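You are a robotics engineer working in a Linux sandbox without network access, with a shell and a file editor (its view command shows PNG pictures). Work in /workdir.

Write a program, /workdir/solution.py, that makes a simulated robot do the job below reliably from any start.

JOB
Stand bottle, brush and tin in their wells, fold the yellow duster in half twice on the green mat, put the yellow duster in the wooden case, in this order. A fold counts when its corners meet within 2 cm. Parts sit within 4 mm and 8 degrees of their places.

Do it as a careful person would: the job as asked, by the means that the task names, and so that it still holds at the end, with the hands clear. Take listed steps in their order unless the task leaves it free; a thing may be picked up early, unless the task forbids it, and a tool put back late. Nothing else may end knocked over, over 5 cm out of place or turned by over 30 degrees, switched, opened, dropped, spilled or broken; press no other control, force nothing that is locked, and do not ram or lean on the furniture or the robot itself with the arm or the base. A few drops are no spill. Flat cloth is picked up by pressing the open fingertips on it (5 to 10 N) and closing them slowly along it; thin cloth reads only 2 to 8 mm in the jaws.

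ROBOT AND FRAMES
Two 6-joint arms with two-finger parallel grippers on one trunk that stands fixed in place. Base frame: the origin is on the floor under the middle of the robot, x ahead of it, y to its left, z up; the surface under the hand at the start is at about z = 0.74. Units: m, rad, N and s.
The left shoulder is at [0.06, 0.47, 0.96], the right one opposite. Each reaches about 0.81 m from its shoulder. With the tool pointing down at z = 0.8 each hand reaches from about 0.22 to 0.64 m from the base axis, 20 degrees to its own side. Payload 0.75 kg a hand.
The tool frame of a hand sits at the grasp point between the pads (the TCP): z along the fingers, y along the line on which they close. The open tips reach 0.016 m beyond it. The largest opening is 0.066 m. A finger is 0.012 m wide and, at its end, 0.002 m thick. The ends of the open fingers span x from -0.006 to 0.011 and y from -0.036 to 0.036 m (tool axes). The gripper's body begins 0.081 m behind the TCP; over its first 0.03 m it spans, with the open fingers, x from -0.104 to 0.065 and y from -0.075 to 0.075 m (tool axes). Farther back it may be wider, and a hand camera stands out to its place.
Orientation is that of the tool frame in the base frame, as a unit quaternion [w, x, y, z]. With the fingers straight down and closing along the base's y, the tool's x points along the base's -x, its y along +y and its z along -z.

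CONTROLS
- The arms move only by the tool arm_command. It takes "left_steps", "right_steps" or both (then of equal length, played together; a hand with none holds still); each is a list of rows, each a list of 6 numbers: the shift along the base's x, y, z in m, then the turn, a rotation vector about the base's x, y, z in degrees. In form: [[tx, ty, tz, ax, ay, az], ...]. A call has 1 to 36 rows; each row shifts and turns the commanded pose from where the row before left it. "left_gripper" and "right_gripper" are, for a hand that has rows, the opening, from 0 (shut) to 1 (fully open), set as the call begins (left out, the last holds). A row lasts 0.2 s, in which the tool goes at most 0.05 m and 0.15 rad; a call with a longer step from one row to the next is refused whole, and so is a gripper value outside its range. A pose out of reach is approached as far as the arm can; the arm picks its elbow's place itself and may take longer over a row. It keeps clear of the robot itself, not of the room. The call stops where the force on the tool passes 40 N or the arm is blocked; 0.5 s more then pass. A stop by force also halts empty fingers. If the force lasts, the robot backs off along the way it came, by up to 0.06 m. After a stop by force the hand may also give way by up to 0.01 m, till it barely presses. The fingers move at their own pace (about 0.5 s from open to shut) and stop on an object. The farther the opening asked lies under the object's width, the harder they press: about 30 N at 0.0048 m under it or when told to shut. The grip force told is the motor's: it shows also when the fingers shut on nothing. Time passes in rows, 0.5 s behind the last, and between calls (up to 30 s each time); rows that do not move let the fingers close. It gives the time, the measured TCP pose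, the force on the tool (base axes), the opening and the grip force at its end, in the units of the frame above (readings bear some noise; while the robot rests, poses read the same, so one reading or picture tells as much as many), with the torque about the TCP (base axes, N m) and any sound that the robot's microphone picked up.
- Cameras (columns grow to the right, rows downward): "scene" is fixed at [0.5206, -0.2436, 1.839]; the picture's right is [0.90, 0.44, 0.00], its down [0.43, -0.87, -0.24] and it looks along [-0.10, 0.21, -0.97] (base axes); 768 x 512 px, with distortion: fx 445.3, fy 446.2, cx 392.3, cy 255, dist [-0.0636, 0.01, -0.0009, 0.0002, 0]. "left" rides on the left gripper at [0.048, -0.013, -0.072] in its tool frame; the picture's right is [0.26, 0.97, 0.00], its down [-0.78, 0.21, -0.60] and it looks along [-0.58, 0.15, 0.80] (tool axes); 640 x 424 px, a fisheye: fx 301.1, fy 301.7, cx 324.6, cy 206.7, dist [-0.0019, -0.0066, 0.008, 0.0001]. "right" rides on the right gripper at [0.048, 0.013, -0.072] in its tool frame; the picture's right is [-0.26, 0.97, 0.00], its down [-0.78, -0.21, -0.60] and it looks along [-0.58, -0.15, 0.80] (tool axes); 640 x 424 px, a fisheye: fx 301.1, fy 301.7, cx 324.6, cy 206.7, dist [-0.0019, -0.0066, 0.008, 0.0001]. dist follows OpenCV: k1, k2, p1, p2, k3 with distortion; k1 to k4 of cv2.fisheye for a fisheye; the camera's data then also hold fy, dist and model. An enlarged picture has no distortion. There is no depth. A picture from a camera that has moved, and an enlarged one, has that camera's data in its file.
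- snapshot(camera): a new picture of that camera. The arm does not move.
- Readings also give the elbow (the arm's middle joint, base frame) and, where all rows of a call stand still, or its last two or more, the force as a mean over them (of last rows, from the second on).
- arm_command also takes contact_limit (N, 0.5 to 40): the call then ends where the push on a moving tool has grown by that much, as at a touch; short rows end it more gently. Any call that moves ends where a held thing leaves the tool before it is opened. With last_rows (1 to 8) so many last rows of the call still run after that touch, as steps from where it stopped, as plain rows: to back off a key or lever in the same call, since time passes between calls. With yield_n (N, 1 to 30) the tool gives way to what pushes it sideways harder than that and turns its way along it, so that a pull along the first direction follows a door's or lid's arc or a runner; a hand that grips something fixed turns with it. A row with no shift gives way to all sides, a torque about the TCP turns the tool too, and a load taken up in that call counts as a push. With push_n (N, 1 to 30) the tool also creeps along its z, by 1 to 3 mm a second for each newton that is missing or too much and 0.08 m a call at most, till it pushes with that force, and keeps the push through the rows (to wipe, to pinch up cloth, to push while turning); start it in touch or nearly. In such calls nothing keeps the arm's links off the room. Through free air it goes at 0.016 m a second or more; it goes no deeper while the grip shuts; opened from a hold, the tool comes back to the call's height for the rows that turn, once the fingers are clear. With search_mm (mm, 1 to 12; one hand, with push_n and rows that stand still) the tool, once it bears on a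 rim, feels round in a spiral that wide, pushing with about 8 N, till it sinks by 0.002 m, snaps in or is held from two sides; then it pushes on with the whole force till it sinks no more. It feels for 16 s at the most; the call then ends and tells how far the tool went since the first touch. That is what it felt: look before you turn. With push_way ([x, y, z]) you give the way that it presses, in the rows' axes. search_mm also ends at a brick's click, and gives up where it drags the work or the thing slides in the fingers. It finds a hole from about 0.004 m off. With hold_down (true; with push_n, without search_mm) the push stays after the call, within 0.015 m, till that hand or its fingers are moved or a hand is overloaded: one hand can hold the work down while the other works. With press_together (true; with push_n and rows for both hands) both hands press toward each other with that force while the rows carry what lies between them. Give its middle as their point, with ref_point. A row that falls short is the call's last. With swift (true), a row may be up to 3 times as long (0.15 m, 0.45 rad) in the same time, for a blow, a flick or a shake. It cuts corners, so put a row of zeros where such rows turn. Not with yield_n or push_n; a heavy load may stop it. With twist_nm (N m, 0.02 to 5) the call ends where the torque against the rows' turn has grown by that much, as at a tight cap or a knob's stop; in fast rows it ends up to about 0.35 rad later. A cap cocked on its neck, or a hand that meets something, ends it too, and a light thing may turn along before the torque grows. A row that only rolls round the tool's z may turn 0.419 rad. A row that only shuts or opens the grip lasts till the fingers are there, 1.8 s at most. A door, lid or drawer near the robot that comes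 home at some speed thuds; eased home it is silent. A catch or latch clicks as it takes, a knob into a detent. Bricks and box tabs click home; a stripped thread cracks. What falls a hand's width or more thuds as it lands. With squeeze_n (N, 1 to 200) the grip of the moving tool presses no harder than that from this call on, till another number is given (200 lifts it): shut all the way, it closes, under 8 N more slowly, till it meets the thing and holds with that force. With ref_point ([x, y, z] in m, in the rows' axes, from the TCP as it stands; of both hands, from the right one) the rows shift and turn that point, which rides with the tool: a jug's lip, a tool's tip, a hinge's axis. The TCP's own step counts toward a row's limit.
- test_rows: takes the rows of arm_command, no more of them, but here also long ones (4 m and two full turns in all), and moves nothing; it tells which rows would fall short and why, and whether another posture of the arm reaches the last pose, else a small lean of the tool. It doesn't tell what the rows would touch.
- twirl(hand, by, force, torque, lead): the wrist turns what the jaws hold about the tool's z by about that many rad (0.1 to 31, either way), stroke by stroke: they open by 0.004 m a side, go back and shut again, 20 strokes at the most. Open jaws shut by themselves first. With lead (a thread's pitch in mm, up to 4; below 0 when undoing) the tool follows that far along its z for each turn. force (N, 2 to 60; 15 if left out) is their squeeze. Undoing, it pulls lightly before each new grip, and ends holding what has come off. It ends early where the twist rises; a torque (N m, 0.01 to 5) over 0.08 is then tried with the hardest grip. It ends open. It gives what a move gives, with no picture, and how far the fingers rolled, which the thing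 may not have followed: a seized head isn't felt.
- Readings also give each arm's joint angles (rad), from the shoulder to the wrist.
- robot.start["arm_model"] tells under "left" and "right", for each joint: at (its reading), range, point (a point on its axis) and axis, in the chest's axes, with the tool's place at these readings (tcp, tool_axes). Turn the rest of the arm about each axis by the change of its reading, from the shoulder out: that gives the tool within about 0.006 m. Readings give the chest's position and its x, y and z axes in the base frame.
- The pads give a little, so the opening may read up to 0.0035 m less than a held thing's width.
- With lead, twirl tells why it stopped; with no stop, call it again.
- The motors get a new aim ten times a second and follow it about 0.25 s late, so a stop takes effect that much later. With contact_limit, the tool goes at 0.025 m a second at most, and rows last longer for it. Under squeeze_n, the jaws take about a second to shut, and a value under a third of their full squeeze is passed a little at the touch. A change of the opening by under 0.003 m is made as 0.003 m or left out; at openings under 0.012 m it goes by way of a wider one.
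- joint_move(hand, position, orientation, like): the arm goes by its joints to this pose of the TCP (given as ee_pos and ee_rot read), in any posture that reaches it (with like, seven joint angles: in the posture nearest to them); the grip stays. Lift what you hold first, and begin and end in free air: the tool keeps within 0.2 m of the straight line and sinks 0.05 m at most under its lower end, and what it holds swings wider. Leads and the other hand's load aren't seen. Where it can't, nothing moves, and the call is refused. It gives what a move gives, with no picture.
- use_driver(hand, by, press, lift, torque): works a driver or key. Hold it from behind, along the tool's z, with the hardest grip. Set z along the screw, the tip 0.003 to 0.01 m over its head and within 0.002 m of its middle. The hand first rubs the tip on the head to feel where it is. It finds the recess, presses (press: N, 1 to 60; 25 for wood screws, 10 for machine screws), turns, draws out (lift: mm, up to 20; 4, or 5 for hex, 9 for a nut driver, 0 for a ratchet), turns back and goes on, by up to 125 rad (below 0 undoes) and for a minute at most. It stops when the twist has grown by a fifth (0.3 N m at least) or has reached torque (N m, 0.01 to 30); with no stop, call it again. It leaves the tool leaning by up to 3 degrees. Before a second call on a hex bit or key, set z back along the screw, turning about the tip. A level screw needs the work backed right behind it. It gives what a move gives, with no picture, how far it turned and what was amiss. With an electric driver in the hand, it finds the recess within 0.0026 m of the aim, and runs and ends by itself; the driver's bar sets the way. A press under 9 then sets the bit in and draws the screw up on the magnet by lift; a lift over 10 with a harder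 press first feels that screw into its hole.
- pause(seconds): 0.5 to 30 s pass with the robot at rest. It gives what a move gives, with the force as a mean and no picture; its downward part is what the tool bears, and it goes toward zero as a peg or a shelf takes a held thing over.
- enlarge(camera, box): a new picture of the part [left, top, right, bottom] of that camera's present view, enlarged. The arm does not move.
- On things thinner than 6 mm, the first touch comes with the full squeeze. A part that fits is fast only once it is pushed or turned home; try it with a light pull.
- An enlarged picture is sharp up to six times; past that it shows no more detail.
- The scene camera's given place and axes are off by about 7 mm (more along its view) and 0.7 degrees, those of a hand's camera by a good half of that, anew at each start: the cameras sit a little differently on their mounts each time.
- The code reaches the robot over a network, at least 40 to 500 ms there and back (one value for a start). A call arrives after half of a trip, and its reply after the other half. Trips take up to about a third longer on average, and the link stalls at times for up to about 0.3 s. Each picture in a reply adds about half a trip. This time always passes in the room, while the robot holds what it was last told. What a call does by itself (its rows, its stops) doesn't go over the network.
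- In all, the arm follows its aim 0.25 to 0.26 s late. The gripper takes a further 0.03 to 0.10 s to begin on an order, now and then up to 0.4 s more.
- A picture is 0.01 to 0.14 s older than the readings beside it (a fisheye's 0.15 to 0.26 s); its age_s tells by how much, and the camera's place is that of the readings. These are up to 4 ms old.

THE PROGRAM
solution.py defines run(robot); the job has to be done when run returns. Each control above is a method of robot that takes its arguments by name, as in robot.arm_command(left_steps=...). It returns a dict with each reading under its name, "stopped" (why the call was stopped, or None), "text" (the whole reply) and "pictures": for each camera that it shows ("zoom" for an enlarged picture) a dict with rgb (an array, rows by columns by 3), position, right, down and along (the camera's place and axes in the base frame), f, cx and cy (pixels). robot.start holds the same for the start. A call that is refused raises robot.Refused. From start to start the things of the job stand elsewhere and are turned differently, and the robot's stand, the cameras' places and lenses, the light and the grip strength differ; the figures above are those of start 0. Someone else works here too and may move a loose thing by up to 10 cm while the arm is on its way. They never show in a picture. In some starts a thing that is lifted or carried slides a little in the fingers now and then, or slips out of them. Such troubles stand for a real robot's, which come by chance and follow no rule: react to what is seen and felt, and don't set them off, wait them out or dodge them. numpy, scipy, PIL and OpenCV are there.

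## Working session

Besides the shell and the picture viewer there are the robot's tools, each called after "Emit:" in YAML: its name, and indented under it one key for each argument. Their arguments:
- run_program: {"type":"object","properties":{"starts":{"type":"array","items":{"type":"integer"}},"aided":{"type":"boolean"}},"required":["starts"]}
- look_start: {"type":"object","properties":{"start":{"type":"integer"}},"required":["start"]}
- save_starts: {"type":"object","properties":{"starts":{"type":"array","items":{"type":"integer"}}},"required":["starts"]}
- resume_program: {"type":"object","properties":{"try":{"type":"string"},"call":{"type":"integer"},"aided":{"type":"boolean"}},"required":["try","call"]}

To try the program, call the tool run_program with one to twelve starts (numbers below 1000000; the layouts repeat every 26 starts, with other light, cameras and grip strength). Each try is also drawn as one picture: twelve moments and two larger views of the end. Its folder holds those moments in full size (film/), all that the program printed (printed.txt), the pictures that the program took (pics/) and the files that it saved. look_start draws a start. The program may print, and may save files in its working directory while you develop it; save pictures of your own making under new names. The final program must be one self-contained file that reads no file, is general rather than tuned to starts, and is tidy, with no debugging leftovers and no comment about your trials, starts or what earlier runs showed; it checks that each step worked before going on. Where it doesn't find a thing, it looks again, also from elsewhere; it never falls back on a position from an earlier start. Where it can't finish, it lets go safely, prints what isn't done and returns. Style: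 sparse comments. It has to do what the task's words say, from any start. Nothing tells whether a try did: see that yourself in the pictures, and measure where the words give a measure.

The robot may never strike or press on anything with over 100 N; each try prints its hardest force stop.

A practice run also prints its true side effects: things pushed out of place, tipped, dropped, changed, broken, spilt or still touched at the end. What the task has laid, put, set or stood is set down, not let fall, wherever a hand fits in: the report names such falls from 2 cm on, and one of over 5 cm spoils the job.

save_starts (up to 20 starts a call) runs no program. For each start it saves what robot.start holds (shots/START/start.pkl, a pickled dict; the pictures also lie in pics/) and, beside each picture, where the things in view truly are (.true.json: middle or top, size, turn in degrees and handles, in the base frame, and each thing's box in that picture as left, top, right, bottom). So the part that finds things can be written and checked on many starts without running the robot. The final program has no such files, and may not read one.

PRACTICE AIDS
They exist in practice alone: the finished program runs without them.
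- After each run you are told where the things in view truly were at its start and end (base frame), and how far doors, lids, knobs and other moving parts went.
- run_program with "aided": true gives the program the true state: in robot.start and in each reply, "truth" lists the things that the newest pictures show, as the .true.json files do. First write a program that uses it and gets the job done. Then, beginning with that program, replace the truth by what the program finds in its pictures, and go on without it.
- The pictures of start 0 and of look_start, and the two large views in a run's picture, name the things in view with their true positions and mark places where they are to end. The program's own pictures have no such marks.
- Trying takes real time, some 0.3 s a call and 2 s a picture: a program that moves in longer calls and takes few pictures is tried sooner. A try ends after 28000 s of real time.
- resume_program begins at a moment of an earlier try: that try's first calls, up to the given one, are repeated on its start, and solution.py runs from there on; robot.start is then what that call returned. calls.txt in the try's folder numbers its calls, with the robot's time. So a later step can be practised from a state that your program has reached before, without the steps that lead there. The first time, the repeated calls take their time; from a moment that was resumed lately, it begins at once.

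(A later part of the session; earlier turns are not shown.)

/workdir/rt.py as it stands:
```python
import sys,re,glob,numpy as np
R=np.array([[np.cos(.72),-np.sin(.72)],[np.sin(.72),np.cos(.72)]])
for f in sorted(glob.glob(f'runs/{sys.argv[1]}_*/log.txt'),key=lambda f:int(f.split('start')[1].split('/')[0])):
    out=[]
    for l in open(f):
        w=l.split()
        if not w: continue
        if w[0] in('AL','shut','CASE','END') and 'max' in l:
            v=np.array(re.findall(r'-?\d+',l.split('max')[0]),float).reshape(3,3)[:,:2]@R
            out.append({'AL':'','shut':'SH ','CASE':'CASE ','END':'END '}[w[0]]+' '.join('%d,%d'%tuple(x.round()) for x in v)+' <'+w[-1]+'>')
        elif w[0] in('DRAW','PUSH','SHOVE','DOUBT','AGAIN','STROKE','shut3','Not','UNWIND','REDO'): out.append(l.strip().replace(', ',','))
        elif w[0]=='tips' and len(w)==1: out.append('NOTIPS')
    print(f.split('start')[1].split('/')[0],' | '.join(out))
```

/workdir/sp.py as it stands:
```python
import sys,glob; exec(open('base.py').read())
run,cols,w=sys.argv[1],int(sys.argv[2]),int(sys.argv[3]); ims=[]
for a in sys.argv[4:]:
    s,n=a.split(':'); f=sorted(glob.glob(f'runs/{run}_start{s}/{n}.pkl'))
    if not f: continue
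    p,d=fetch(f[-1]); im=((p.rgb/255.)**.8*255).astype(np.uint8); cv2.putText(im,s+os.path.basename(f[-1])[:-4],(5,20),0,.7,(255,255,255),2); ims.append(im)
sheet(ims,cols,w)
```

Emit:
run_program:
  starts: [209,211,212,214,217,219,220,223,224,225,227,229]
  aided: true

```text
start 209: the program ran to its end; ended at 498 s after 293 calls; force stops 1, the hardest at 40 N; side effects: none; picture: runs/146_start209/film.png
truly, at the start (base frame, m): fluid bottle middle [0.634, 0.312, 0.782], turned -109.0 degrees; record brush middle [0.308, 0.303, 0.759], turned 137.0 degrees; putty tin middle [0.46, 0.299, 0.757], turned -156.0 degrees; yellow duster middle [0.522, -0.233, 0.74], its own corners [[0.376, -0.098, 0.741], [0.406, -0.385, 0.741], [0.658, -0.365, 0.741], [0.629, -0.078, 0.743]], 100% lying open; green mat top [0.435, -0.03, 0.74], turned 90.0 degrees; wooden case top [0.496, 0.11, 0.745], turned -90.0 degrees; wooden case middle [0.525, 0.11, 0.755], turned -90.0 degrees
truly, at the end (base frame, m): fluid bottle middle [0.628, 0.187, 0.787], turned -139.0 degrees; record brush middle [0.627, 0.115, 0.764], turned 90.0 degrees; putty tin middle [0.624, 0.041, 0.762], turned -171.0 degrees; yellow duster middle [0.482, 0.125, 0.749], its own corners [[0.53, 0.051, 0.751], [0.534, 0.052, 0.753], [0.534, 0.054, 0.753], [0.53, 0.048, 0.746]], 26% lying open; green mat top [0.435, -0.03, 0.74], turned 90.0 degrees; wooden case top [0.499, 0.115, 0.745], turned -90.0 degrees; switch spacer middle [0.475, -0.668, 0.807], turned -90.0 degrees; switch spacer middle [0.475, -0.732, 0.807], turned -90.0 degrees; green wafer middle [0.475, -0.7, 0.795], turned -90.0 degrees; selector base middle [0.475, -0.7, 0.8], turned -90.0 degrees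; scrap tray middle [0.49, -0.5, 0.752], turned -90.0 degrees; new wafer middle [0.45, -0.895, 0.765], turned -90.0 degrees

start 211: the program ran to its end; ended at 601 s after 371 calls; force stops 0; side effects: none; picture: runs/146_start211/film.png
truly, at the start (base frame, m): fluid bottle middle [0.598, 0.371, 0.782], turned 158.0 degrees; record brush middle [0.685, 0.352, 0.759], turned 141.0 degrees; putty tin middle [0.308, 0.308, 0.757], turned 151.0 degrees; yellow duster middle [0.498, -0.175, 0.74], its own corners [[0.372, -0.02, 0.741], [0.362, -0.309, 0.741], [0.615, -0.323, 0.741], [0.625, -0.035, 0.743]], 100% lying open; green mat top [0.435, 0.02, 0.74], turned 90.0 degrees; wooden case top [0.496, 0.16, 0.745], turned -90.0 degrees; wooden case middle [0.525, 0.16, 0.755], turned -90.0 degrees
truly, at the end (base frame, m): fluid bottle middle [0.629, 0.234, 0.787], turned -141.0 degrees; record brush middle [0.63, 0.165, 0.764], turned 93.0 degrees; putty tin middle [0.631, 0.089, 0.762], turned -43.0 degrees; yellow duster middle [0.492, 0.158, 0.749], its own corners [[0.562, 0.087, 0.752], [0.54, 0.088, 0.756], [0.536, 0.105, 0.769], [0.549, 0.084, 0.746]], 27% lying open; green mat top [0.435, 0.02, 0.74], turned 90.0 degrees; wooden case top [0.503, 0.158, 0.745], turned -89.0 degrees; switch spacer middle [0.475, -0.682, 0.807], turned -90.0 degrees; switch spacer middle [0.475, -0.618, 0.807], turned -90.0 degrees; green wafer middle [0.475, -0.65, 0.795], turned -90.0 degrees; selector base middle [0.475, -0.65, 0.8], turned -90.0 degrees; new wafer middle [0.45, -0.845, 0.765], turned -90.0 degrees; scrap tray middle [0.49, -0.45, 0.752], turned -90.0 degrees; scale plate middle [0.545, -0.845, 0.764], turned -90.0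 degrees; parking board middle [0.55, -0.845, 0.751], turned -90.0 degrees

start 212: the program ran to its end; ended at 581 s after 349 calls; force stops 1, the hardest at 40 N; side effects: none; picture: runs/146_start212/film.png
truly, at the start (base frame, m): fluid bottle middle [0.692, 0.302, 0.782], turned 83.0 degrees; record brush middle [0.474, 0.324, 0.759], turned 152.0 degrees; putty tin middle [0.348, 0.301, 0.757], turned 133.0 degrees; yellow duster middle [0.549, -0.193, 0.74], its own corners [[0.381, -0.087, 0.741], [0.463, -0.364, 0.741], [0.708, -0.297, 0.741], [0.626, -0.02, 0.743]], 100% lying open; green mat top [0.435, -0.03, 0.74], turned 90.0 degrees; wooden case top [0.496, 0.11, 0.745], turned -90.0 degrees; wooden case middle [0.525, 0.11, 0.755], turned -90.0 degrees
truly, at the end (base frame, m): fluid bottle middle [0.629, 0.184, 0.787], turned -35.0 degrees; record brush middle [0.63, 0.113, 0.764], turned 92.0 degrees; putty tin middle [0.633, 0.038, 0.762], turned 119.0 degrees; yellow duster middle [0.505, 0.114, 0.748], its own corners [[0.574, 0.029, 0.749], [0.559, 0.054, 0.757], [0.554, 0.062, 0.755], [0.567, 0.043, 0.746]], 28% lying open; green mat top [0.435, -0.03, 0.74], turned 90.0 degrees; wooden case top [0.503, 0.107, 0.745], turned -88.0 degrees; switch spacer middle [0.475, -0.668, 0.807], turned -90.0 degrees; switch spacer middle [0.475, -0.732, 0.807], turned -90.0 degrees; green wafer middle [0.475, -0.7, 0.795], turned -90.0 degrees; switch spacer middle [0.475, -0.668, 0.783], turned -90.0 degrees; selector base middle [0.475, -0.7, 0.8], turned -90.0 degrees; scrap tray middle [0.49, -0.5, 0.752], turned -90.0 degrees; new wafer middle [0.45, -0.895, 0.765], turned -90.0 degrees; scale plate middle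 [0.545, -0.895, 0.764], turned -90.0 degrees

start 214: the program ran to its end; ended at 595 s after 353 calls; force stops 0; side effects: none; picture: runs/146_start214/film.png
truly, at the start (base frame, m): fluid bottle middle [0.393, 0.061, 0.782], turned 27.0 degrees; record brush middle [0.541, 0.217, 0.759], turned 1.0 degrees; putty tin middle [0.288, 0.166, 0.757], turned -77.0 degrees; yellow duster middle [0.557, -0.335, 0.74], its own corners [[0.487, -0.148, 0.741], [0.386, -0.419, 0.741], [0.621, -0.513, 0.741], [0.722, -0.243, 0.743]], 100% lying open; green mat top [0.485, -0.13, 0.74], turned 90.0 degrees; wooden case top [0.546, 0.01, 0.745], turned -90.0 degrees; wooden case middle [0.575, 0.01, 0.755], turned -90.0 degrees; scrap tray middle [0.54, -0.6, 0.752], turned -90.0 degrees
truly, at the end (base frame, m): fluid bottle middle [0.662, 0.142, 0.787], turned 133.0 degrees; record brush middle [0.681, 0.074, 0.764], turned -75.0 degrees; putty tin middle [0.701, 0.002, 0.762], turned -47.0 degrees; yellow duster middle [0.541, 0.034, 0.749], its own corners [[0.606, -0.028, 0.747], [0.603, -0.027, 0.751], [0.611, -0.025, 0.751], [0.611, -0.025, 0.746]], 27% lying open; green mat top [0.485, -0.13, 0.74], turned 90.0 degrees; wooden case top [0.558, 0.038, 0.745], turned -75.0 degrees; switch spacer middle [0.525, -0.768, 0.807], turned -90.0 degrees; switch spacer middle [0.525, -0.768, 0.783], turned -90.0 degrees; green wafer middle [0.525, -0.8, 0.795], turned -90.0 degrees; switch spacer middle [0.525, -0.832, 0.807], turned -90.0 degrees; scrap tray middle [0.54, -0.6, 0.752], turned -90.0 degrees; selector base middle [0.525, -0.8, 0.8], turned -90.0 degrees

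start 217: the program ran to its end; ended at 708 s after 355 calls; force stops 2, the hardest at 40 N; side effects: none; picture: runs/146_start217/film.png
truly, at the start (base frame, m): fluid bottle middle [0.639, 0.258, 0.782], turned -30.0 degrees; record brush middle [0.511, 0.292, 0.759], turned 8.0 degrees; putty tin middle [0.322, 0.157, 0.757], turned -118.0 degrees; yellow duster middle [0.52, -0.242, 0.74], its own corners [[0.366, -0.116, 0.741], [0.414, -0.401, 0.741], [0.665, -0.365, 0.741], [0.617, -0.08, 0.743]], 100% lying open; green mat top [0.435, -0.03, 0.74], turned 90.0 degrees; wooden case top [0.496, 0.11, 0.745], turned -90.0 degrees; wooden case middle [0.525, 0.11, 0.755], turned -90.0 degrees
truly, at the end (base frame, m): fluid bottle middle [0.626, 0.185, 0.787], turned -59.0 degrees; record brush middle [0.625, 0.113, 0.764], turned -91.0 degrees; putty tin middle [0.622, 0.039, 0.762], turned -124.0 degrees; yellow duster middle [0.478, 0.113, 0.748], its own corners [[0.515, 0.015, 0.756], [0.513, 0.038, 0.754], [0.529, 0.062, 0.751], [0.523, 0.027, 0.746]], 31% lying open; green mat top [0.435, -0.03, 0.74], turned 90.0 degrees; wooden case top [0.497, 0.115, 0.745], turned -91.0 degrees; switch spacer middle [0.475, -0.668, 0.807], turned -90.0 degrees; switch spacer middle [0.475, -0.732, 0.807], turned -90.0 degrees; green wafer middle [0.475, -0.7, 0.795], turned -90.0 degrees; selector base middle [0.475, -0.7, 0.8], turned -90.0 degrees; scrap tray middle [0.49, -0.5, 0.752], turned -90.0 degrees; new wafer middle [0.45, -0.895, 0.765], turned -90.0 degrees; burnt wafer middle [0.61, -0.71, 0.743], turned -98.0 degrees; scale plate middle [0.545, -0.895, 0.764], turned -90.0 degrees

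start 219: the program ran to its end; ended at 557 s after 314 calls; force stops 1, the hardest at 40 N; side effects: none; picture: runs/146_start219/film.png
truly, at the start (base frame, m): fluid bottle middle [0.493, 0.266, 0.782], turned -45.0 degrees; record brush middle [0.579, 0.252, 0.759], turned -162.0 degrees; putty tin middle [0.402, 0.237, 0.757], turned 63.0 degrees; yellow duster middle [0.473, -0.259, 0.74], its own corners [[0.382, -0.081, 0.741], [0.311, -0.361, 0.741], [0.555, -0.429, 0.741], [0.627, -0.149, 0.743]], 100% lying open; green mat top [0.435, -0.08, 0.74], turned 90.0 degrees; wooden case top [0.496, 0.06, 0.745], turned -90.0 degrees; wooden case middle [0.525, 0.06, 0.755], turned -90.0 degrees
truly, at the end (base frame, m): fluid bottle middle [0.627, 0.14, 0.787], turned -56.0 degrees; record brush middle [0.63, 0.069, 0.764], turned 93.0 degrees; putty tin middle [0.636, -0.005, 0.762], turned 50.0 degrees; yellow duster middle [0.495, 0.058, 0.749], its own corners [[0.545, -0.017, 0.75], [0.566, 0.0, 0.748], [0.58, 0.01, 0.747], [0.548, -0.009, 0.746]], 30% lying open; green mat top [0.435, -0.08, 0.74], turned 90.0 degrees; wooden case top [0.504, 0.062, 0.745], turned -87.0 degrees; switch spacer middle [0.475, -0.718, 0.807], turned -90.0 degrees; green wafer middle [0.475, -0.75, 0.795], turned -90.0 degrees; switch spacer middle [0.475, -0.718, 0.783], turned -90.0 degrees; switch spacer middle [0.475, -0.782, 0.807], turned -90.0 degrees; selector base middle [0.475, -0.75, 0.8], turned -90.0 degrees; scrap tray middle [0.49, -0.55, 0.752], turned -90.0 degrees; new wafer middle [0.45, -0.945, 0.765], turned -90.0 degrees

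start 220: the program ran to its end; ended at 477 s after 320 calls; force stops 2, the hardest at 40 N; side effects: none; picture: runs/146_start220/film.png
truly, at the start (base frame, m): fluid bottle middle [0.653, 0.264, 0.782], turned 36.0 degrees; record brush middle [0.481, 0.302, 0.759], turned 175.0 degrees; putty tin middle [0.284, 0.19, 0.757], turned 169.0 degrees; yellow duster middle [0.485, -0.214, 0.74], its own corners [[0.382, -0.043, 0.741], [0.331, -0.328, 0.741], [0.579, -0.378, 0.741], [0.631, -0.093, 0.743]], 100% lying open; green mat top [0.435, -0.03, 0.74], turned 90.0 degrees; wooden case top [0.496, 0.11, 0.745], turned -90.0 degrees; wooden case middle [0.525, 0.11, 0.755], turned -90.0 degrees
truly, at the end (base frame, m): fluid bottle middle [0.633, 0.188, 0.787], turned 2.0 degrees; record brush middle [0.632, 0.116, 0.764], turned 90.0 degrees; putty tin middle [0.631, 0.042, 0.762], turned 169.0 degrees; yellow duster middle [0.483, 0.121, 0.75], its own corners [[0.531, 0.035, 0.752], [0.534, 0.056, 0.749], [0.534, 0.05, 0.752], [0.533, 0.045, 0.746]], 27% lying open; green mat top [0.435, -0.03, 0.74], turned 90.0 degrees; wooden case top [0.504, 0.116, 0.745], turned -90.0 degrees; switch spacer middle [0.475, -0.668, 0.807], turned -90.0 degrees; switch spacer middle [0.475, -0.732, 0.807], turned -90.0 degrees; green wafer middle [0.475, -0.7, 0.795], turned -90.0 degrees; switch spacer middle [0.475, -0.668, 0.783], turned -90.0 degrees; selector base middle [0.475, -0.7, 0.8], turned -90.0 degrees; scrap tray middle [0.49, -0.5, 0.752], turned -90.0 degrees; new wafer middle [0.45, -0.895, 0.765], turned -90.0 degrees

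start 223: the program ran to its end; ended at 547 s after 328 calls; force stops 1, the hardest at 40 N; side effects: none; picture: runs/146_start223/film.png
truly, at the start (base frame, m): fluid bottle middle [0.659, 0.283, 0.782], turned -31.0 degrees; record brush middle [0.485, 0.309, 0.759], turned 45.0 degrees; putty tin middle [0.34, 0.224, 0.757], turned 174.0 degrees; yellow duster middle [0.473, -0.223, 0.74], its own corners [[0.306, -0.115, 0.741], [0.386, -0.393, 0.741], [0.631, -0.329, 0.741], [0.551, -0.051, 0.743]], 100% lying open; green mat top [0.435, -0.03, 0.74], turned 90.0 degrees; wooden case top [0.496, 0.11, 0.745], turned -90.0 degrees; wooden case middle [0.525, 0.11, 0.755], turned -90.0 degrees
truly, at the end (base frame, m): fluid bottle middle [0.629, 0.19, 0.787], turned -148.0 degrees; record brush middle [0.632, 0.119, 0.764], turned -87.0 degrees; putty tin middle [0.634, 0.045, 0.762], turned 178.0 degrees; yellow duster middle [0.493, 0.115, 0.75], its own corners [[0.553, 0.043, 0.752], [0.55, 0.048, 0.752], [0.55, 0.052, 0.753], [0.548, 0.048, 0.746]], 24% lying open; green mat top [0.435, -0.03, 0.74], turned 90.0 degrees; wooden case top [0.504, 0.112, 0.745], turned -88.0 degrees; switch spacer middle [0.475, -0.668, 0.807], turned -90.0 degrees; switch spacer middle [0.475, -0.732, 0.807], turned -90.0 degrees; green wafer middle [0.475, -0.7, 0.795], turned -90.0 degrees; switch spacer middle [0.475, -0.668, 0.783], turned -90.0 degrees; selector base middle [0.475, -0.7, 0.8], turned -90.0 degrees; scrap tray middle [0.49, -0.5, 0.752], turned -90.0 degrees; new wafer middle [0.45, -0.895, 0.765], turned -90.0 degrees

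start 224: the program ran to its end; ended at 470 s after 300 calls; force stops 1, the hardest at 40 N; side effects: none; picture: runs/146_start224/film.png
truly, at the start (base frame, m): fluid bottle middle [0.301, 0.289, 0.782], turned -12.0 degrees; record brush middle [0.623, 0.305, 0.759], turned -163.0 degrees; putty tin middle [0.323, 0.18, 0.757], turned 95.0 degrees; yellow duster middle [0.532, -0.205, 0.74], its own corners [[0.409, -0.048, 0.741], [0.393, -0.337, 0.741], [0.646, -0.356, 0.741], [0.662, -0.067, 0.743]], 100% lying open; green mat top [0.435, -0.03, 0.74], turned 90.0 degrees; wooden case top [0.496, 0.11, 0.745], turned -90.0 degrees; wooden case middle [0.525, 0.11, 0.755], turned -90.0 degrees
truly, at the end (base frame, m): fluid bottle middle [0.623, 0.186, 0.787], turned 62.0 degrees; record brush middle [0.623, 0.115, 0.764], turned 90.0 degrees; putty tin middle [0.622, 0.041, 0.762], turned 40.0 degrees; yellow duster middle [0.488, 0.129, 0.75], its own corners [[0.544, 0.058, 0.752], [0.542, 0.058, 0.756], [0.538, 0.061, 0.755], [0.539, 0.055, 0.746]], 25% lying open; green mat top [0.435, -0.03, 0.74], turned 90.0 degrees; wooden case top [0.497, 0.114, 0.745], turned -90.0 degrees; switch spacer middle [0.475, -0.668, 0.807], turned -90.0 degrees; switch spacer middle [0.475, -0.732, 0.807], turned -90.0 degrees; green wafer middle [0.475, -0.7, 0.795], turned -90.0 degrees; switch spacer middle [0.475, -0.668, 0.783], turned -90.0 degrees; selector base middle [0.475, -0.7, 0.8], turned -90.0 degrees; scrap tray middle [0.49, -0.5, 0.752], turned -90.0 degrees; new wafer middle [0.45, -0.895, 0.765], turned -90.0 degrees

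start 225: the program ran to its end; ended at 496 s after 301 calls; force stops 1, the hardest at 40 N; side effects: none; picture: runs/146_start225/film.png
truly, at the start (base frame, m): fluid bottle middle [0.441, 0.234, 0.782], turned 60.0 degrees; record brush middle [0.558, 0.276, 0.759], turned -19.0 degrees; putty tin middle [0.282, 0.099, 0.757], turned 50.0 degrees; yellow duster middle [0.493, -0.238, 0.74], its own corners [[0.356, -0.094, 0.741], [0.368, -0.383, 0.741], [0.621, -0.378, 0.741], [0.609, -0.089, 0.743]], 100% lying open; green mat top [0.435, -0.08, 0.74], turned 90.0 degrees; wooden case top [0.496, 0.06, 0.745], turned -90.0 degrees; wooden case middle [0.525, 0.06, 0.755], turned -90.0 degrees
truly, at the end (base frame, m): fluid bottle middle [0.627, 0.143, 0.787], turned 47.0 degrees; record brush middle [0.631, 0.072, 0.764], turned -88.0 degrees; putty tin middle [0.632, -0.002, 0.762], turned -7.0 degrees; yellow duster middle [0.486, 0.067, 0.75], its own corners [[0.532, -0.018, 0.755], [0.541, 0.005, 0.752], [0.536, 0.009, 0.752], [0.538, -0.012, 0.746]], 27% lying open; green mat top [0.435, -0.08, 0.74], turned 90.0 degrees; wooden case top [0.503, 0.065, 0.745], turned -88.0 degrees; switch spacer middle [0.475, -0.718, 0.807], turned -90.0 degrees; green wafer middle [0.475, -0.75, 0.795], turned -90.0 degrees; switch spacer middle [0.475, -0.718, 0.783], turned -90.0 degrees; switch spacer middle [0.475, -0.782, 0.807], turned -90.0 degrees; selector base middle [0.475, -0.75, 0.8], turned -90.0 degrees; scrap tray middle [0.49, -0.55, 0.752], turned -90.0 degrees; new wafer middle [0.45, -0.945, 0.765], turned -90.0 degrees

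start 227: the program ran to its end; ended at 652 s after 391 calls; force stops 1, the hardest at 40 N; side effects: none; picture: runs/146_start227/film.png
truly, at the start (base frame, m): fluid bottle middle [0.702, 0.215, 0.782], turned -117.0 degrees; record brush middle [0.525, 0.243, 0.759], turned 25.0 degrees; putty tin middle [0.275, 0.2, 0.757], turned 29.0 degrees; yellow duster middle [0.485, -0.25, 0.74], its own corners [[0.381, -0.08, 0.741], [0.332, -0.366, 0.741], [0.581, -0.414, 0.741], [0.63, -0.129, 0.743]], 100% lying open; green mat top [0.435, -0.08, 0.74], turned 90.0 degrees; wooden case top [0.496, 0.06, 0.745], turned -90.0 degrees; wooden case middle [0.525, 0.06, 0.755], turned -90.0 degrees
truly, at the end (base frame, m): fluid bottle middle [0.62, 0.138, 0.787], turned 153.0 degrees; record brush middle [0.622, 0.067, 0.764], turned -89.0 degrees; putty tin middle [0.621, -0.006, 0.762], turned 31.0 degrees; yellow duster middle [0.489, 0.06, 0.75], its own corners [[0.531, -0.036, 0.746], [0.553, 0.008, 0.747], [0.564, 0.022, 0.746], [0.537, -0.022, 0.746]], 32% lying open; green mat top [0.435, -0.08, 0.74], turned 90.0 degrees; wooden case top [0.493, 0.061, 0.745], turned -89.0 degrees; switch spacer middle [0.475, -0.718, 0.807], turned -90.0 degrees; green wafer middle [0.475, -0.75, 0.795], turned -90.0 degrees; switch spacer middle [0.475, -0.718, 0.783], turned -90.0 degrees; switch spacer middle [0.475, -0.782, 0.807], turned -90.0 degrees; selector base middle [0.475, -0.75, 0.8], turned -90.0 degrees; scrap tray middle [0.49, -0.55, 0.752], turned -90.0 degrees; new wafer middle [0.45, -0.945, 0.765], turned -90.0 degrees

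start 229: the program ran to its end; ended at 578 s after 358 calls; force stops 0; side effects: none; picture: runs/146_start229/film.png
truly, at the start (base frame, m): fluid bottle middle [0.599, 0.287, 0.782], turned 77.0 degrees; record brush middle [0.469, 0.267, 0.759], turned 14.0 degrees; putty tin middle [0.308, 0.208, 0.757], turned 138.0 degrees; yellow duster middle [0.555, -0.184, 0.74], its own corners [[0.452, -0.013, 0.741], [0.401, -0.298, 0.741], [0.649, -0.348, 0.741], [0.701, -0.063, 0.743]], 100% lying open; green mat top [0.435, -0.03, 0.74], turned 90.0 degrees; wooden case top [0.496, 0.11, 0.745], turned -90.0 degrees; wooden case middle [0.525, 0.11, 0.755], turned -90.0 degrees
truly, at the end (base frame, m): fluid bottle middle [0.629, 0.186, 0.787], turned 47.0 degrees; record brush middle [0.629, 0.115, 0.764], turned -90.0 degrees; putty tin middle [0.626, 0.041, 0.762], turned -177.0 degrees; yellow duster middle [0.482, 0.12, 0.75], its own corners [[0.514, 0.033, 0.754], [0.529, 0.048, 0.747], [0.536, 0.048, 0.747], [0.534, 0.045, 0.746]], 27% lying open; green mat top [0.435, -0.03, 0.74], turned 90.0 degrees; wooden case top [0.501, 0.114, 0.745], turned -90.0 degrees; switch spacer middle [0.475, -0.668, 0.807], turned -90.0 degrees; switch spacer middle [0.475, -0.732, 0.807], turned -90.0 degrees; green wafer middle [0.475, -0.7, 0.795], turned -90.0 degrees; selector base middle [0.475, -0.7, 0.8], turned -90.0 degrees; scrap tray middle [0.49, -0.5, 0.752], turned -90.0 degrees; new wafer middle [0.45, -0.895, 0.765], turned -90.0 degrees; scale plate middle [0.545, -0.895, 0.764], turned -90.0 degrees
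```

```bash
cd /workdir; python3 rt.py 146; grep -H -E "^(EXC|Stopped|AGAIN)" runs/146_*/log.txt; for f in runs/146_*/log.txt; do echo $(echo $f | sed 's/.*start//;s/.log.txt//') $(grep -E "^(e1|shift|dep|up2)" $f | sed 's/, /,/g'); done
```

```text
209 -2,1 -1,0 -9,-11 <14/16> | DRAW y 13 0.25 | -2,-1 1,2 -6,-7 <11/12> | DRAW x 13 0.25 | -1,1 1,2 -5,-5 <9/12> | shut3 2.5 | SH -1,-2 0,0 -6,-7 <9/12> | -2,1 0,5 -2,7 <7/10> | END -2,2 0,6 -2,7 <7/10>
211 8,9 -3,-4 -53,12 <61/66> | DRAW y 24 0.25 | 8,9 -3,-4 -22,7 <30/33> | DRAW x 24 0.25 | 7,7 -3,-12 -36,-4 <45/52> | DRAW x 24 0.25 | 9,1 0,-23 -35,-11 <46/52> | shut3 8.0 | SH 8,3 -2,-19 -37,-12 <48/54> | 7,8 -11,-9 -29,5 <35/39> | DRAW x 24 0.25 | 8,9 -9,-6 -27,5 <35/40> | DRAW x 24 0.25 | 8,10 -9,-4 -25,3 <33/37> | DRAW x 24 0.25 | 8,12 -9,-3 -24,4 <32/36> | END 6,12 -9,-4 -24,4 <32/36>
212 8,-9 -14,-14 -24,-21 <35/35> | DRAW x 24 0.25 | 8,-8 -17,-17 -27,-26 <39/39> | DRAW x 24 0.25 | 8,-7 -17,-16 -28,-27 <42/42> | shut3 2.8 | SH 8,-6 -19,-15 -28,-21 <38/38> | 10,-6 -21,-7 -29,-10 <39/39> | DRAW x 24 0.25 | 10,-4 -19,-7 -28,-12 <39/39> | DRAW x 24 0.25 | 15,-6 -15,-2 -26,-9 <41/41> | DRAW y 14 0.25 | 15,-5 -13,2 -24,3 <40/40> | END 15,-4 -14,1 -23,3 <39/39>
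214 -5,5 2,-8 -4,-9 <15/16> | shut3 2.6 | SH -4,5 -2,-6 -8,-4 <11/12> | -4,3 -8,2 -8,19 <21/21> | DRAW x 20 0.43 | -2,-6 -6,-7 0,0 <9/10>
217 7,-19 -16,-18 -28,-21 <35/36> | DRAW y 22 0.25 | 8,-17 -12,-3 -25,-1 <36/36> | DRAW y 12 0.25 | 9,-17 -10,-3 -22,8 <40/40> | shut3 1.8 | SH 9,-21 -11,-10 -24,2 <41/41> | 2,-18 -16,-1 -24,24 <49/51> | DRAW y 11 0.25 | 4,-15 -14,-1 -23,25 <49/50> | DRAW y 11 0.25 | 5,-14 -13,0 -22,26 <49/49> | END 4,-14 -15,0 -22,28 <49/49>
219 3,-12 9,-4 11,-10 <15/16> | shut3 1.8 | SH 3,-13 7,-4 5,1 <14/15> | 2,-15 1,-3 4,35 <49/49> | DRAW y 22 0.55 | 4,-9 5,17 6,42 <51/52> | DRAW x 24 0.55 | 3,-8 6,17 9,37 <45/46> | DRAW x 24 0.55 | 4,-9 7,18 9,36 <45/45> | END 4,-8 5,19 7,37 <44/44>
220 7,-12 -7,4 -3,-2 <21/21> | shut3 4.0 | SH 8,-11 -10,6 -8,4 <25/25> | 6,-9 -12,20 -8,27 <39/39> | DRAW x 24 0.55 | 6,-8 -7,9 -2,3 <21/22> | END 6,-8 -8,8 -3,4 <21/21>
223 3,2 -7,-13 -15,-17 <26/26> | shut3 3.5 | SH 5,0 -10,-7 -17,-5 <23/24> | 7,9 -12,12 -17,15 <24/25> | DRAW x 21 0.25 | 6,12 -6,0 -8,-2 <20/21> | DRAW y 20 0.25 | 6,11 -2,15 -4,20 <20/22> | DRAW x 17 0.54 | 7,0 1,2 -1,5 <9/9> | END 7,0 1,2 -2,4 <9/10>
224 1,6 3,-4 -3,-3 <10/11> | shut3 2.4 | SH 2,5 2,-3 -4,-2 <8/10> | 2,6 0,5 -4,3 <7/11> | END 1,6 0,4 -5,3 <7/11>
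225 0,-4 -5,-4 -14,-14 <20/21> | DRAW y 18 0.25 | 2,-3 -3,0 -15,-7 <16/17> | shut3 8.2 | SH 2,-3 -5,3 -17,-4 <19/19> | 0,-8 -11,15 -17,14 <28/28> | END 1,-8 -11,13 -17,12 <27/27>
227 5,-17 -15,-4 -18,-4 <27/27> | DRAW y 11 0.25 | 8,-14 -11,1 -14,5 <30/30> | shut3 1.9 | SH 8,-19 -16,-3 -21,5 <37/38> | 2,-16 -22,4 -19,39 <60/60> | DRAW y 24 0.55 | 4,-15 -17,17 -18,42 <61/61> | DRAW y 24 0.55 | 5,-15 -13,25 -17,46 <65/65> | DRAW y 24 0.55 | 6,-14 -12,32 -15,49 <66/66> | END 7,-14 -12,32 -15,49 <67/67>
229 AGAIN a corner of the duster is not where it was seen | 2,-16 -3,1 1,1 <18/18> | shut3 2.3 | SH -3,-17 -9,4 -7,5 <22/22> | -7,-14 -12,8 -8,12 <26/27> | DRAW x 24 0.55 | -7,-30 -8,-8 -3,-7 <30/33> | DRAW y 18 0.38 | -4,-26 -7,-5 -2,-2 <26/27> | DRAW y 12 0.40 | -3,-24 -6,-2 0,4 <27/28> | END -4,-23 -6,-2 -1,3 <27/28>
runs/146_start211/log.txt:Stopped: the duster's layers would not slide together. Not done: make the folded duster's corners meet within 2 cm.
runs/146_start212/log.txt:Stopped: the duster's layers would not slide together. Not done: make the folded duster's corners meet within 2 cm.
runs/146_start214/log.txt:Stopped: the case could not be slid along. Not done: put the duster in the case; bring the case back to its place.
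runs/146_start217/log.txt:Stopped: the duster's layers would not slide together. Not done: make the folded duster's corners meet within 2 cm.
runs/146_start219/log.txt:Stopped: the duster's layers would not slide together. Not done: make the folded duster's corners meet within 2 cm.
runs/146_start225/log.txt:Stopped: the duster's layers would not slide together. Not done: make the folded duster's corners meet within 2 cm.
runs/146_start227/log.txt:Stopped: the duster's layers would not slide together. Not done: make the folded duster's corners meet within 2 cm.
runs/146_start229/log.txt:AGAIN a corner of the duster is not where it was seen
runs/146_start229/log.txt:Stopped: the duster's layers would not slide together. Not done: make the folded duster's corners meet within 2 cm.
209 e1 [[4,-5,11],[6,8,2]] dep [22,-3] up2 0.00 shift [-8,4]
211 e1 [[-6,-14,0],[-2,5,3]] dep [23,0] up2 0.00 shift [-16,9]
212 e1 [[2,-4,5],[6,5,1]] dep [20,-1] up2 0.00 shift [-13,8]
214 e1 [[2,-15,3],[0,-1,0]] dep [21,-4] up2 0.00 shift [-13,7]
217 e1 [[4,-5,12],[-1,11,3]] dep [21,1] up2 0.00 shift [-13,6]
219 e1 [[9,4,14],[9,13,5]] dep [21,-5] up2 0.00 shift [-3,2]
220 e1 [[-1,-2,12],[15,15,6]] dep [21,-4] up2 0.00 shift [-15,10]
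223 e1 [[1,-9,12],[6,6,2]] dep [22,-3] up2 0.00 shift [-12,5]
224 e1 [[0,-11,13],[4,3,2]] dep [20,-5] up2 0.00 shift [-5,4]
225 e1 [[5,-3,14],[-3,9,1]] dep [21,-5] up2 0.00 shift [-14,8]
227 e1 [[0,-5,8],[2,14,2]] dep [21,-4] up2 0.00 shift [-17,9]
229 e1 [[2,-6,13],[9,8,7]] dep [24,0] up2 0.00 shift [-17,9]
```

```bash
cd /workdir && python3 sp.py 146 6 320 211:tgt 212:tgt 217:tgt 227:tgt 219:tgt 229:tgt 211:before20 212:before20 217:before20 227:before20 219:before20 229:before20 211:al1 212:al1 217:al1 227:al1 219:al1 229:al1 211:mat 212:mat 217:mat 227:mat 219:mat 229:mat; diff old/144/f_cloth.py src/f_cloth.py | head -20; for s in 212 217 227 219; do grep -E "^(G|pin|tips|size|off)" runs/146_start$s/log.txt | head -7 | tr '\n' ' ' | sed 's/, /,/g'; echo; done
```

```text
390c390
<         end = target - s * (0.012 - 1.13 * shift @ s) + v * (0.021 - 1.7 * shift @ s) + UP * 0.03
---
>         end = target - s * (0.015 - 1.13 * shift @ s) + v * (0.025 - 1.7 * shift @ s) + UP * 0.03
527a528,538
>     def draw(self, corner, upper, lower, axis, short):
>         """Pin the layers that stick out along an axis, and swing the upper ones over them."""
>         out, along = np.eye(3)[axis], np.eye(3)[1 - axis]
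>         over = max(0.0, (upper - lower) @ along)
>         slant = np.clip(np.arctan2(over, short), 0.25, 0.55)
>         by = np.clip(0.9 * np.hypot(short, over), 0.011, 0.024)
>         pin = upper + out * 0.65 * short - along * (0.013 + 0.056 * np.sin(slant)) - UP * 0.003
>         print('DRAW', 'xy'[axis], round(by * 1e3), '%.2f' % slant)  #dev
>         self.stroke(corner @ pin, corner.R @ (along * np.sin(slant) - out * np.cos(slant)),
>                     np.linspace(0.056, 0.056 - by, int(by / 0.005) + 2), 0.04)
> 
529,531c540,542
<         """Draw the top layers toward the tip that sticks out most. Returns how far the tips are seen to lie apart."""
<         spread = np.inf
<         for draws_left in range(3 - on_mat, -1, -1):
off [[1,-2,3],[3,-1,-2]] size [7,2] G True pin [-1,1,0] [10.3,-11.1,5.7] tips [-54,-16] [12,-7] [12,-7] pin [0,2,0] [-9.2,4.5,5.5] tips [-50,-17] [11,-8] [10,-7] 
off [[3,0,2],[0,1,5]] size [4,4] G True pin [-1,-1,0] [10.1,-13.0,8.2] tips [-10,-38] [19,-13] [-1,-1] pin [1,0,0] [11.2,-9.0,10.1] tips [-19,-20] [18,-10] [0,-2] 
off [[2,0,2],[0,0,0]] size [7,5] G True pin [-1,0,0] [11.6,-12.1,8.2] tips [-12,-17] [16,-14] [0,-4] pin [3,0,0] [11.5,-8.5,7.6] tips [-23,-15] [17,-16] [0,-10] 
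off [[-2,-1,-2],[1,1,1]] size [3,4] G True pin [0,1,-1] [11.6,-13.6,7.4] tips [7,0] [14,-2] [10,0] size [13,6] tips [-19,11] [13,-26] [-19,11] 
```

View /workdir/v/a.png

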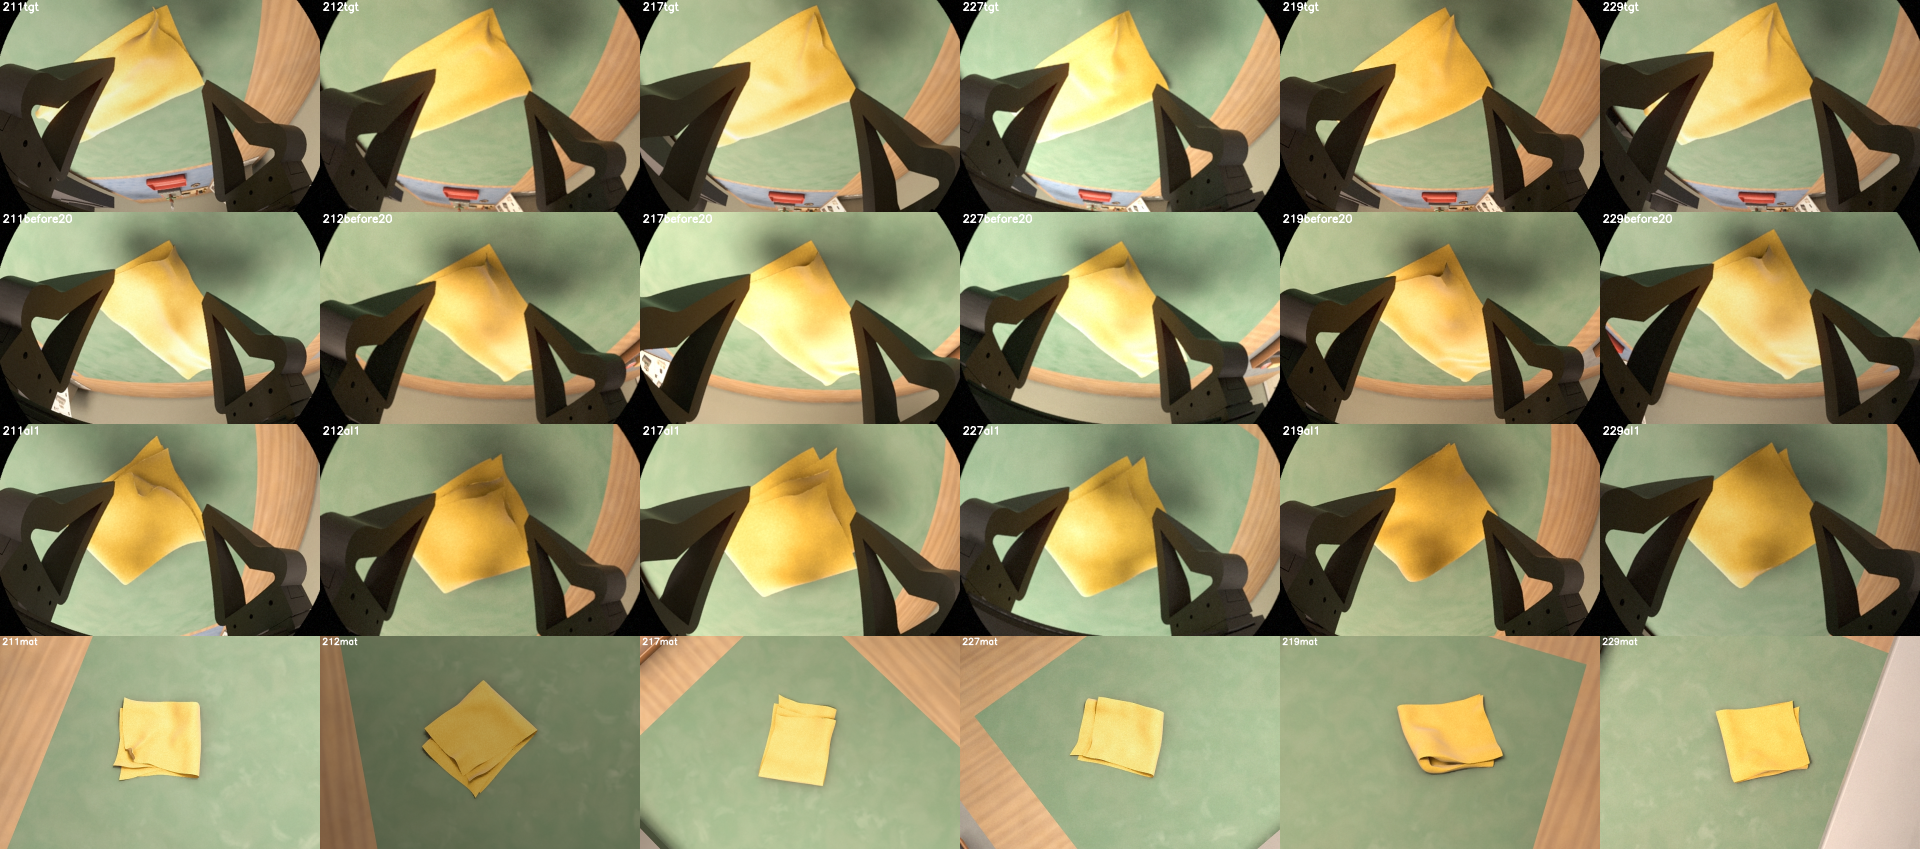

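```bash
cd /workdir && ls runs/146_start217/pics | tail -32 | tr '\n' ' '; cat runs/146_start217/marks.txt; echo; sed -n '/^e1/,/^AL/p' runs/146_start217/log.txt; sed -n '/^e1/,/^AL/p' runs/144_start218/log.txt; tail -12 runs/146_start214/log.txt; sed -n '/def slide/,$p' src/g_wells.py
```

```text
322_zoom.json 322_zoom.png 325_zoom.json 325_zoom.png 326_zoom.json 326_zoom.png 328_left.json 328_left.png 340_zoom.json 340_zoom.png 348_left.json 348_left.png 349_zoom.json 349_zoom.png 362_left.json 362_left.png 363_zoom.json 363_zoom.png 377_left.json 377_left.png 378_zoom.json 378_zoom.png 380_left.json 380_left.png 383_left.json 383_left.png 396_zoom.json 396_zoom.png 397_zoom.json 397_zoom.png 399_zoom.json 399_zoom.png e1:204 AL:252 AL:267 AL:280 MAT:283 shut:297 AL:305 AL:318 AL:332 END:350 
e1 [[4, -5, 12], [-1, 11, 3]]
size [4, 4]
G True
astride 0.00 0.47
land ['1.4>-0.0 F9']
land ['-0.0>-0.1 F18']
STOP row 1 (left hand): the force on the tool passed its limit at 40 N (the readings
scoop ['0:2.0']
dep [21, 1]
up2 0.00
shift [-13, 6]
land ['3.8>3.0 F4']
land ['3.0>2.3 F7']
land ['2.3>2.3 F8']
pin [-1, -1, 0] [10.1, -13.0, 8.2]
AL [[18, -10, 8], [0, -24, 16], [-7, -34, 7]] max 35/36
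e1 [[6, -1, 6], [2, 10, 4]]
size [6, 5]
G True
astride 0.00 0.51
land ['0.8>0.8 F10']
STOP row 1 (left hand): the force on the tool passed its limit at 40 N (the readings
scoop ['1:2.4']
dep [21, -1]
up2 0.00
shift [-16, 7]
land ['1.9>1.8 F5']
pin [0, 1, 0] [10.9, -14.1, 7.4]
AL [[3, -1, 0], [4, -2, 6], [1, -2, 7]] max 5/8
land ['5.7>5.4 F10']
pin [0, -3, 0] [7.7, 6.0, 10.5]
AL [[2, -6, 1], [0, -9, 5], [0, 0, 6]] max 9/10
tips [2, -12] [5, -14] [3, -13]
in case 14833 [-97, -62] [23, 83]
wall 1.00 [0, 8, 1] [-127, 81]
case 0 0.85 367 [13, 40] 16.8
wall 0.87 [1, 1, 1] [-127, 43]
case 0 0.86 373 [10, 32] 15.3
wall 0.81 [1, 0, 1] [-127, 43]
case 0 0.85 370 [9, 29] 14.4
Stopped: the case could not be slid along. Not done: put the duster in the case; bring the case back to its place.
    def slide(self, goal):
        """Slide the case along the table by its wall."""
        rig, arm = self.rig, self.arm
        way, opening, options = unit(goal.p - self.case.p), 0.03, []
        loose = [p.solid for p in self.parts if not p.seated]
        inside = [p.solid for p in self.parts if p.seated]
        inside += [Solid(self.case @ self.cloth.pose, self.cloth.half, self.cloth.height)] if self.cloth else []
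        for point, along, _ in zip(*rectangle(CASE_HALF - WALL / 2, 0.014, 0.015, 0.025)):
            for facing_way in (along, -along) if point[0] < INSERT_X - 0.02 else ():
                poses = [arm.reach(place @ point, tool_axes(place.yaw + heading(facing_way)))
                         for place in (self.case.toward(goal, t) for t in np.linspace(0, 1, 6))]
                ease = min(self.ease(poses, opening, loose), self.ease(poses[:1], opening, inside))
                lever = abs(np.cross(self.case.R @ point, way)[2])
                lean = max(np.arccos(-pose.R[2, 2]) for pose in poses)
                options.append((min(ease, 1) - 6 * lever - 2 * lean - 0.05 * abs(inverse(arm.side, poses[0])[5]), poses))
        poses = max(options, key=lambda option: option[0])[1]
        rig.travel({arm: Pose(at_height(poses[0].p, HIGH), poses[0].R)}, grips={arm: FULL_OPEN})
        arm.follow([poses[0] + UP * 0.06], rest=1)
        pic = arm.look()
        fit = self.fit_case(pic, self.case, sway(pic, self.case, 0.005, 0.012))
        print('wall %.2f' % fit.share, mm((fit.pose @ self.case.inv() @ poses[0]).p - poses[0].p), mm(self.case.inv() @ poses[0].p)[:2])  #dev
        if fit.share < 0.4:
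            self.rise()
            return self.see_case()
        shift = fit.pose @ (self.case.inv() @ poses[0].p) - poses[0].p
        poses = [pose + shift * [1, 1, 0] for pose in poses]
        arm.follow([poses[0] + UP * 0.03, poses[0]], 0.015, grips={arm: opening}, rest=1)
        arm.grip(0, 4)
        if 0.002 < arm.width < 0.011:
            arm.follow(poses[1:], 0.012, free=False, rest=1)
            for _ in range(2):
                rig.nudge({arm: (poses[-1].p - arm.pose.p) * [1, 1, 0]})
        before, after = (Pose(pose.p * [1, 1, 0], rot_z(heading(pose.R[:, 1]))) for pose in (poses[0], arm.pose))
        arm.grip(0.02, 3)
        rig.lift([arm], 0.04)
        self.rise()
        self.see_case(after @ before.inv() @ self.case)

    def bring(self, goal, within, tries=3):
        """Slide the case to the goal, first clearing its way."""
        for _ in range(tries):
            gap = self.case.gap(goal)
            if norm(gap[:3]) + 0.12 * abs(gap[5]) < within:
                return
            for part in self.in_the_way(goal):
                self.handle(part, goal)
            self.slide(goal)
        if norm(self.case.p - goal.p) > 0.035:
            raise Trouble("the case could not be slid along")
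```

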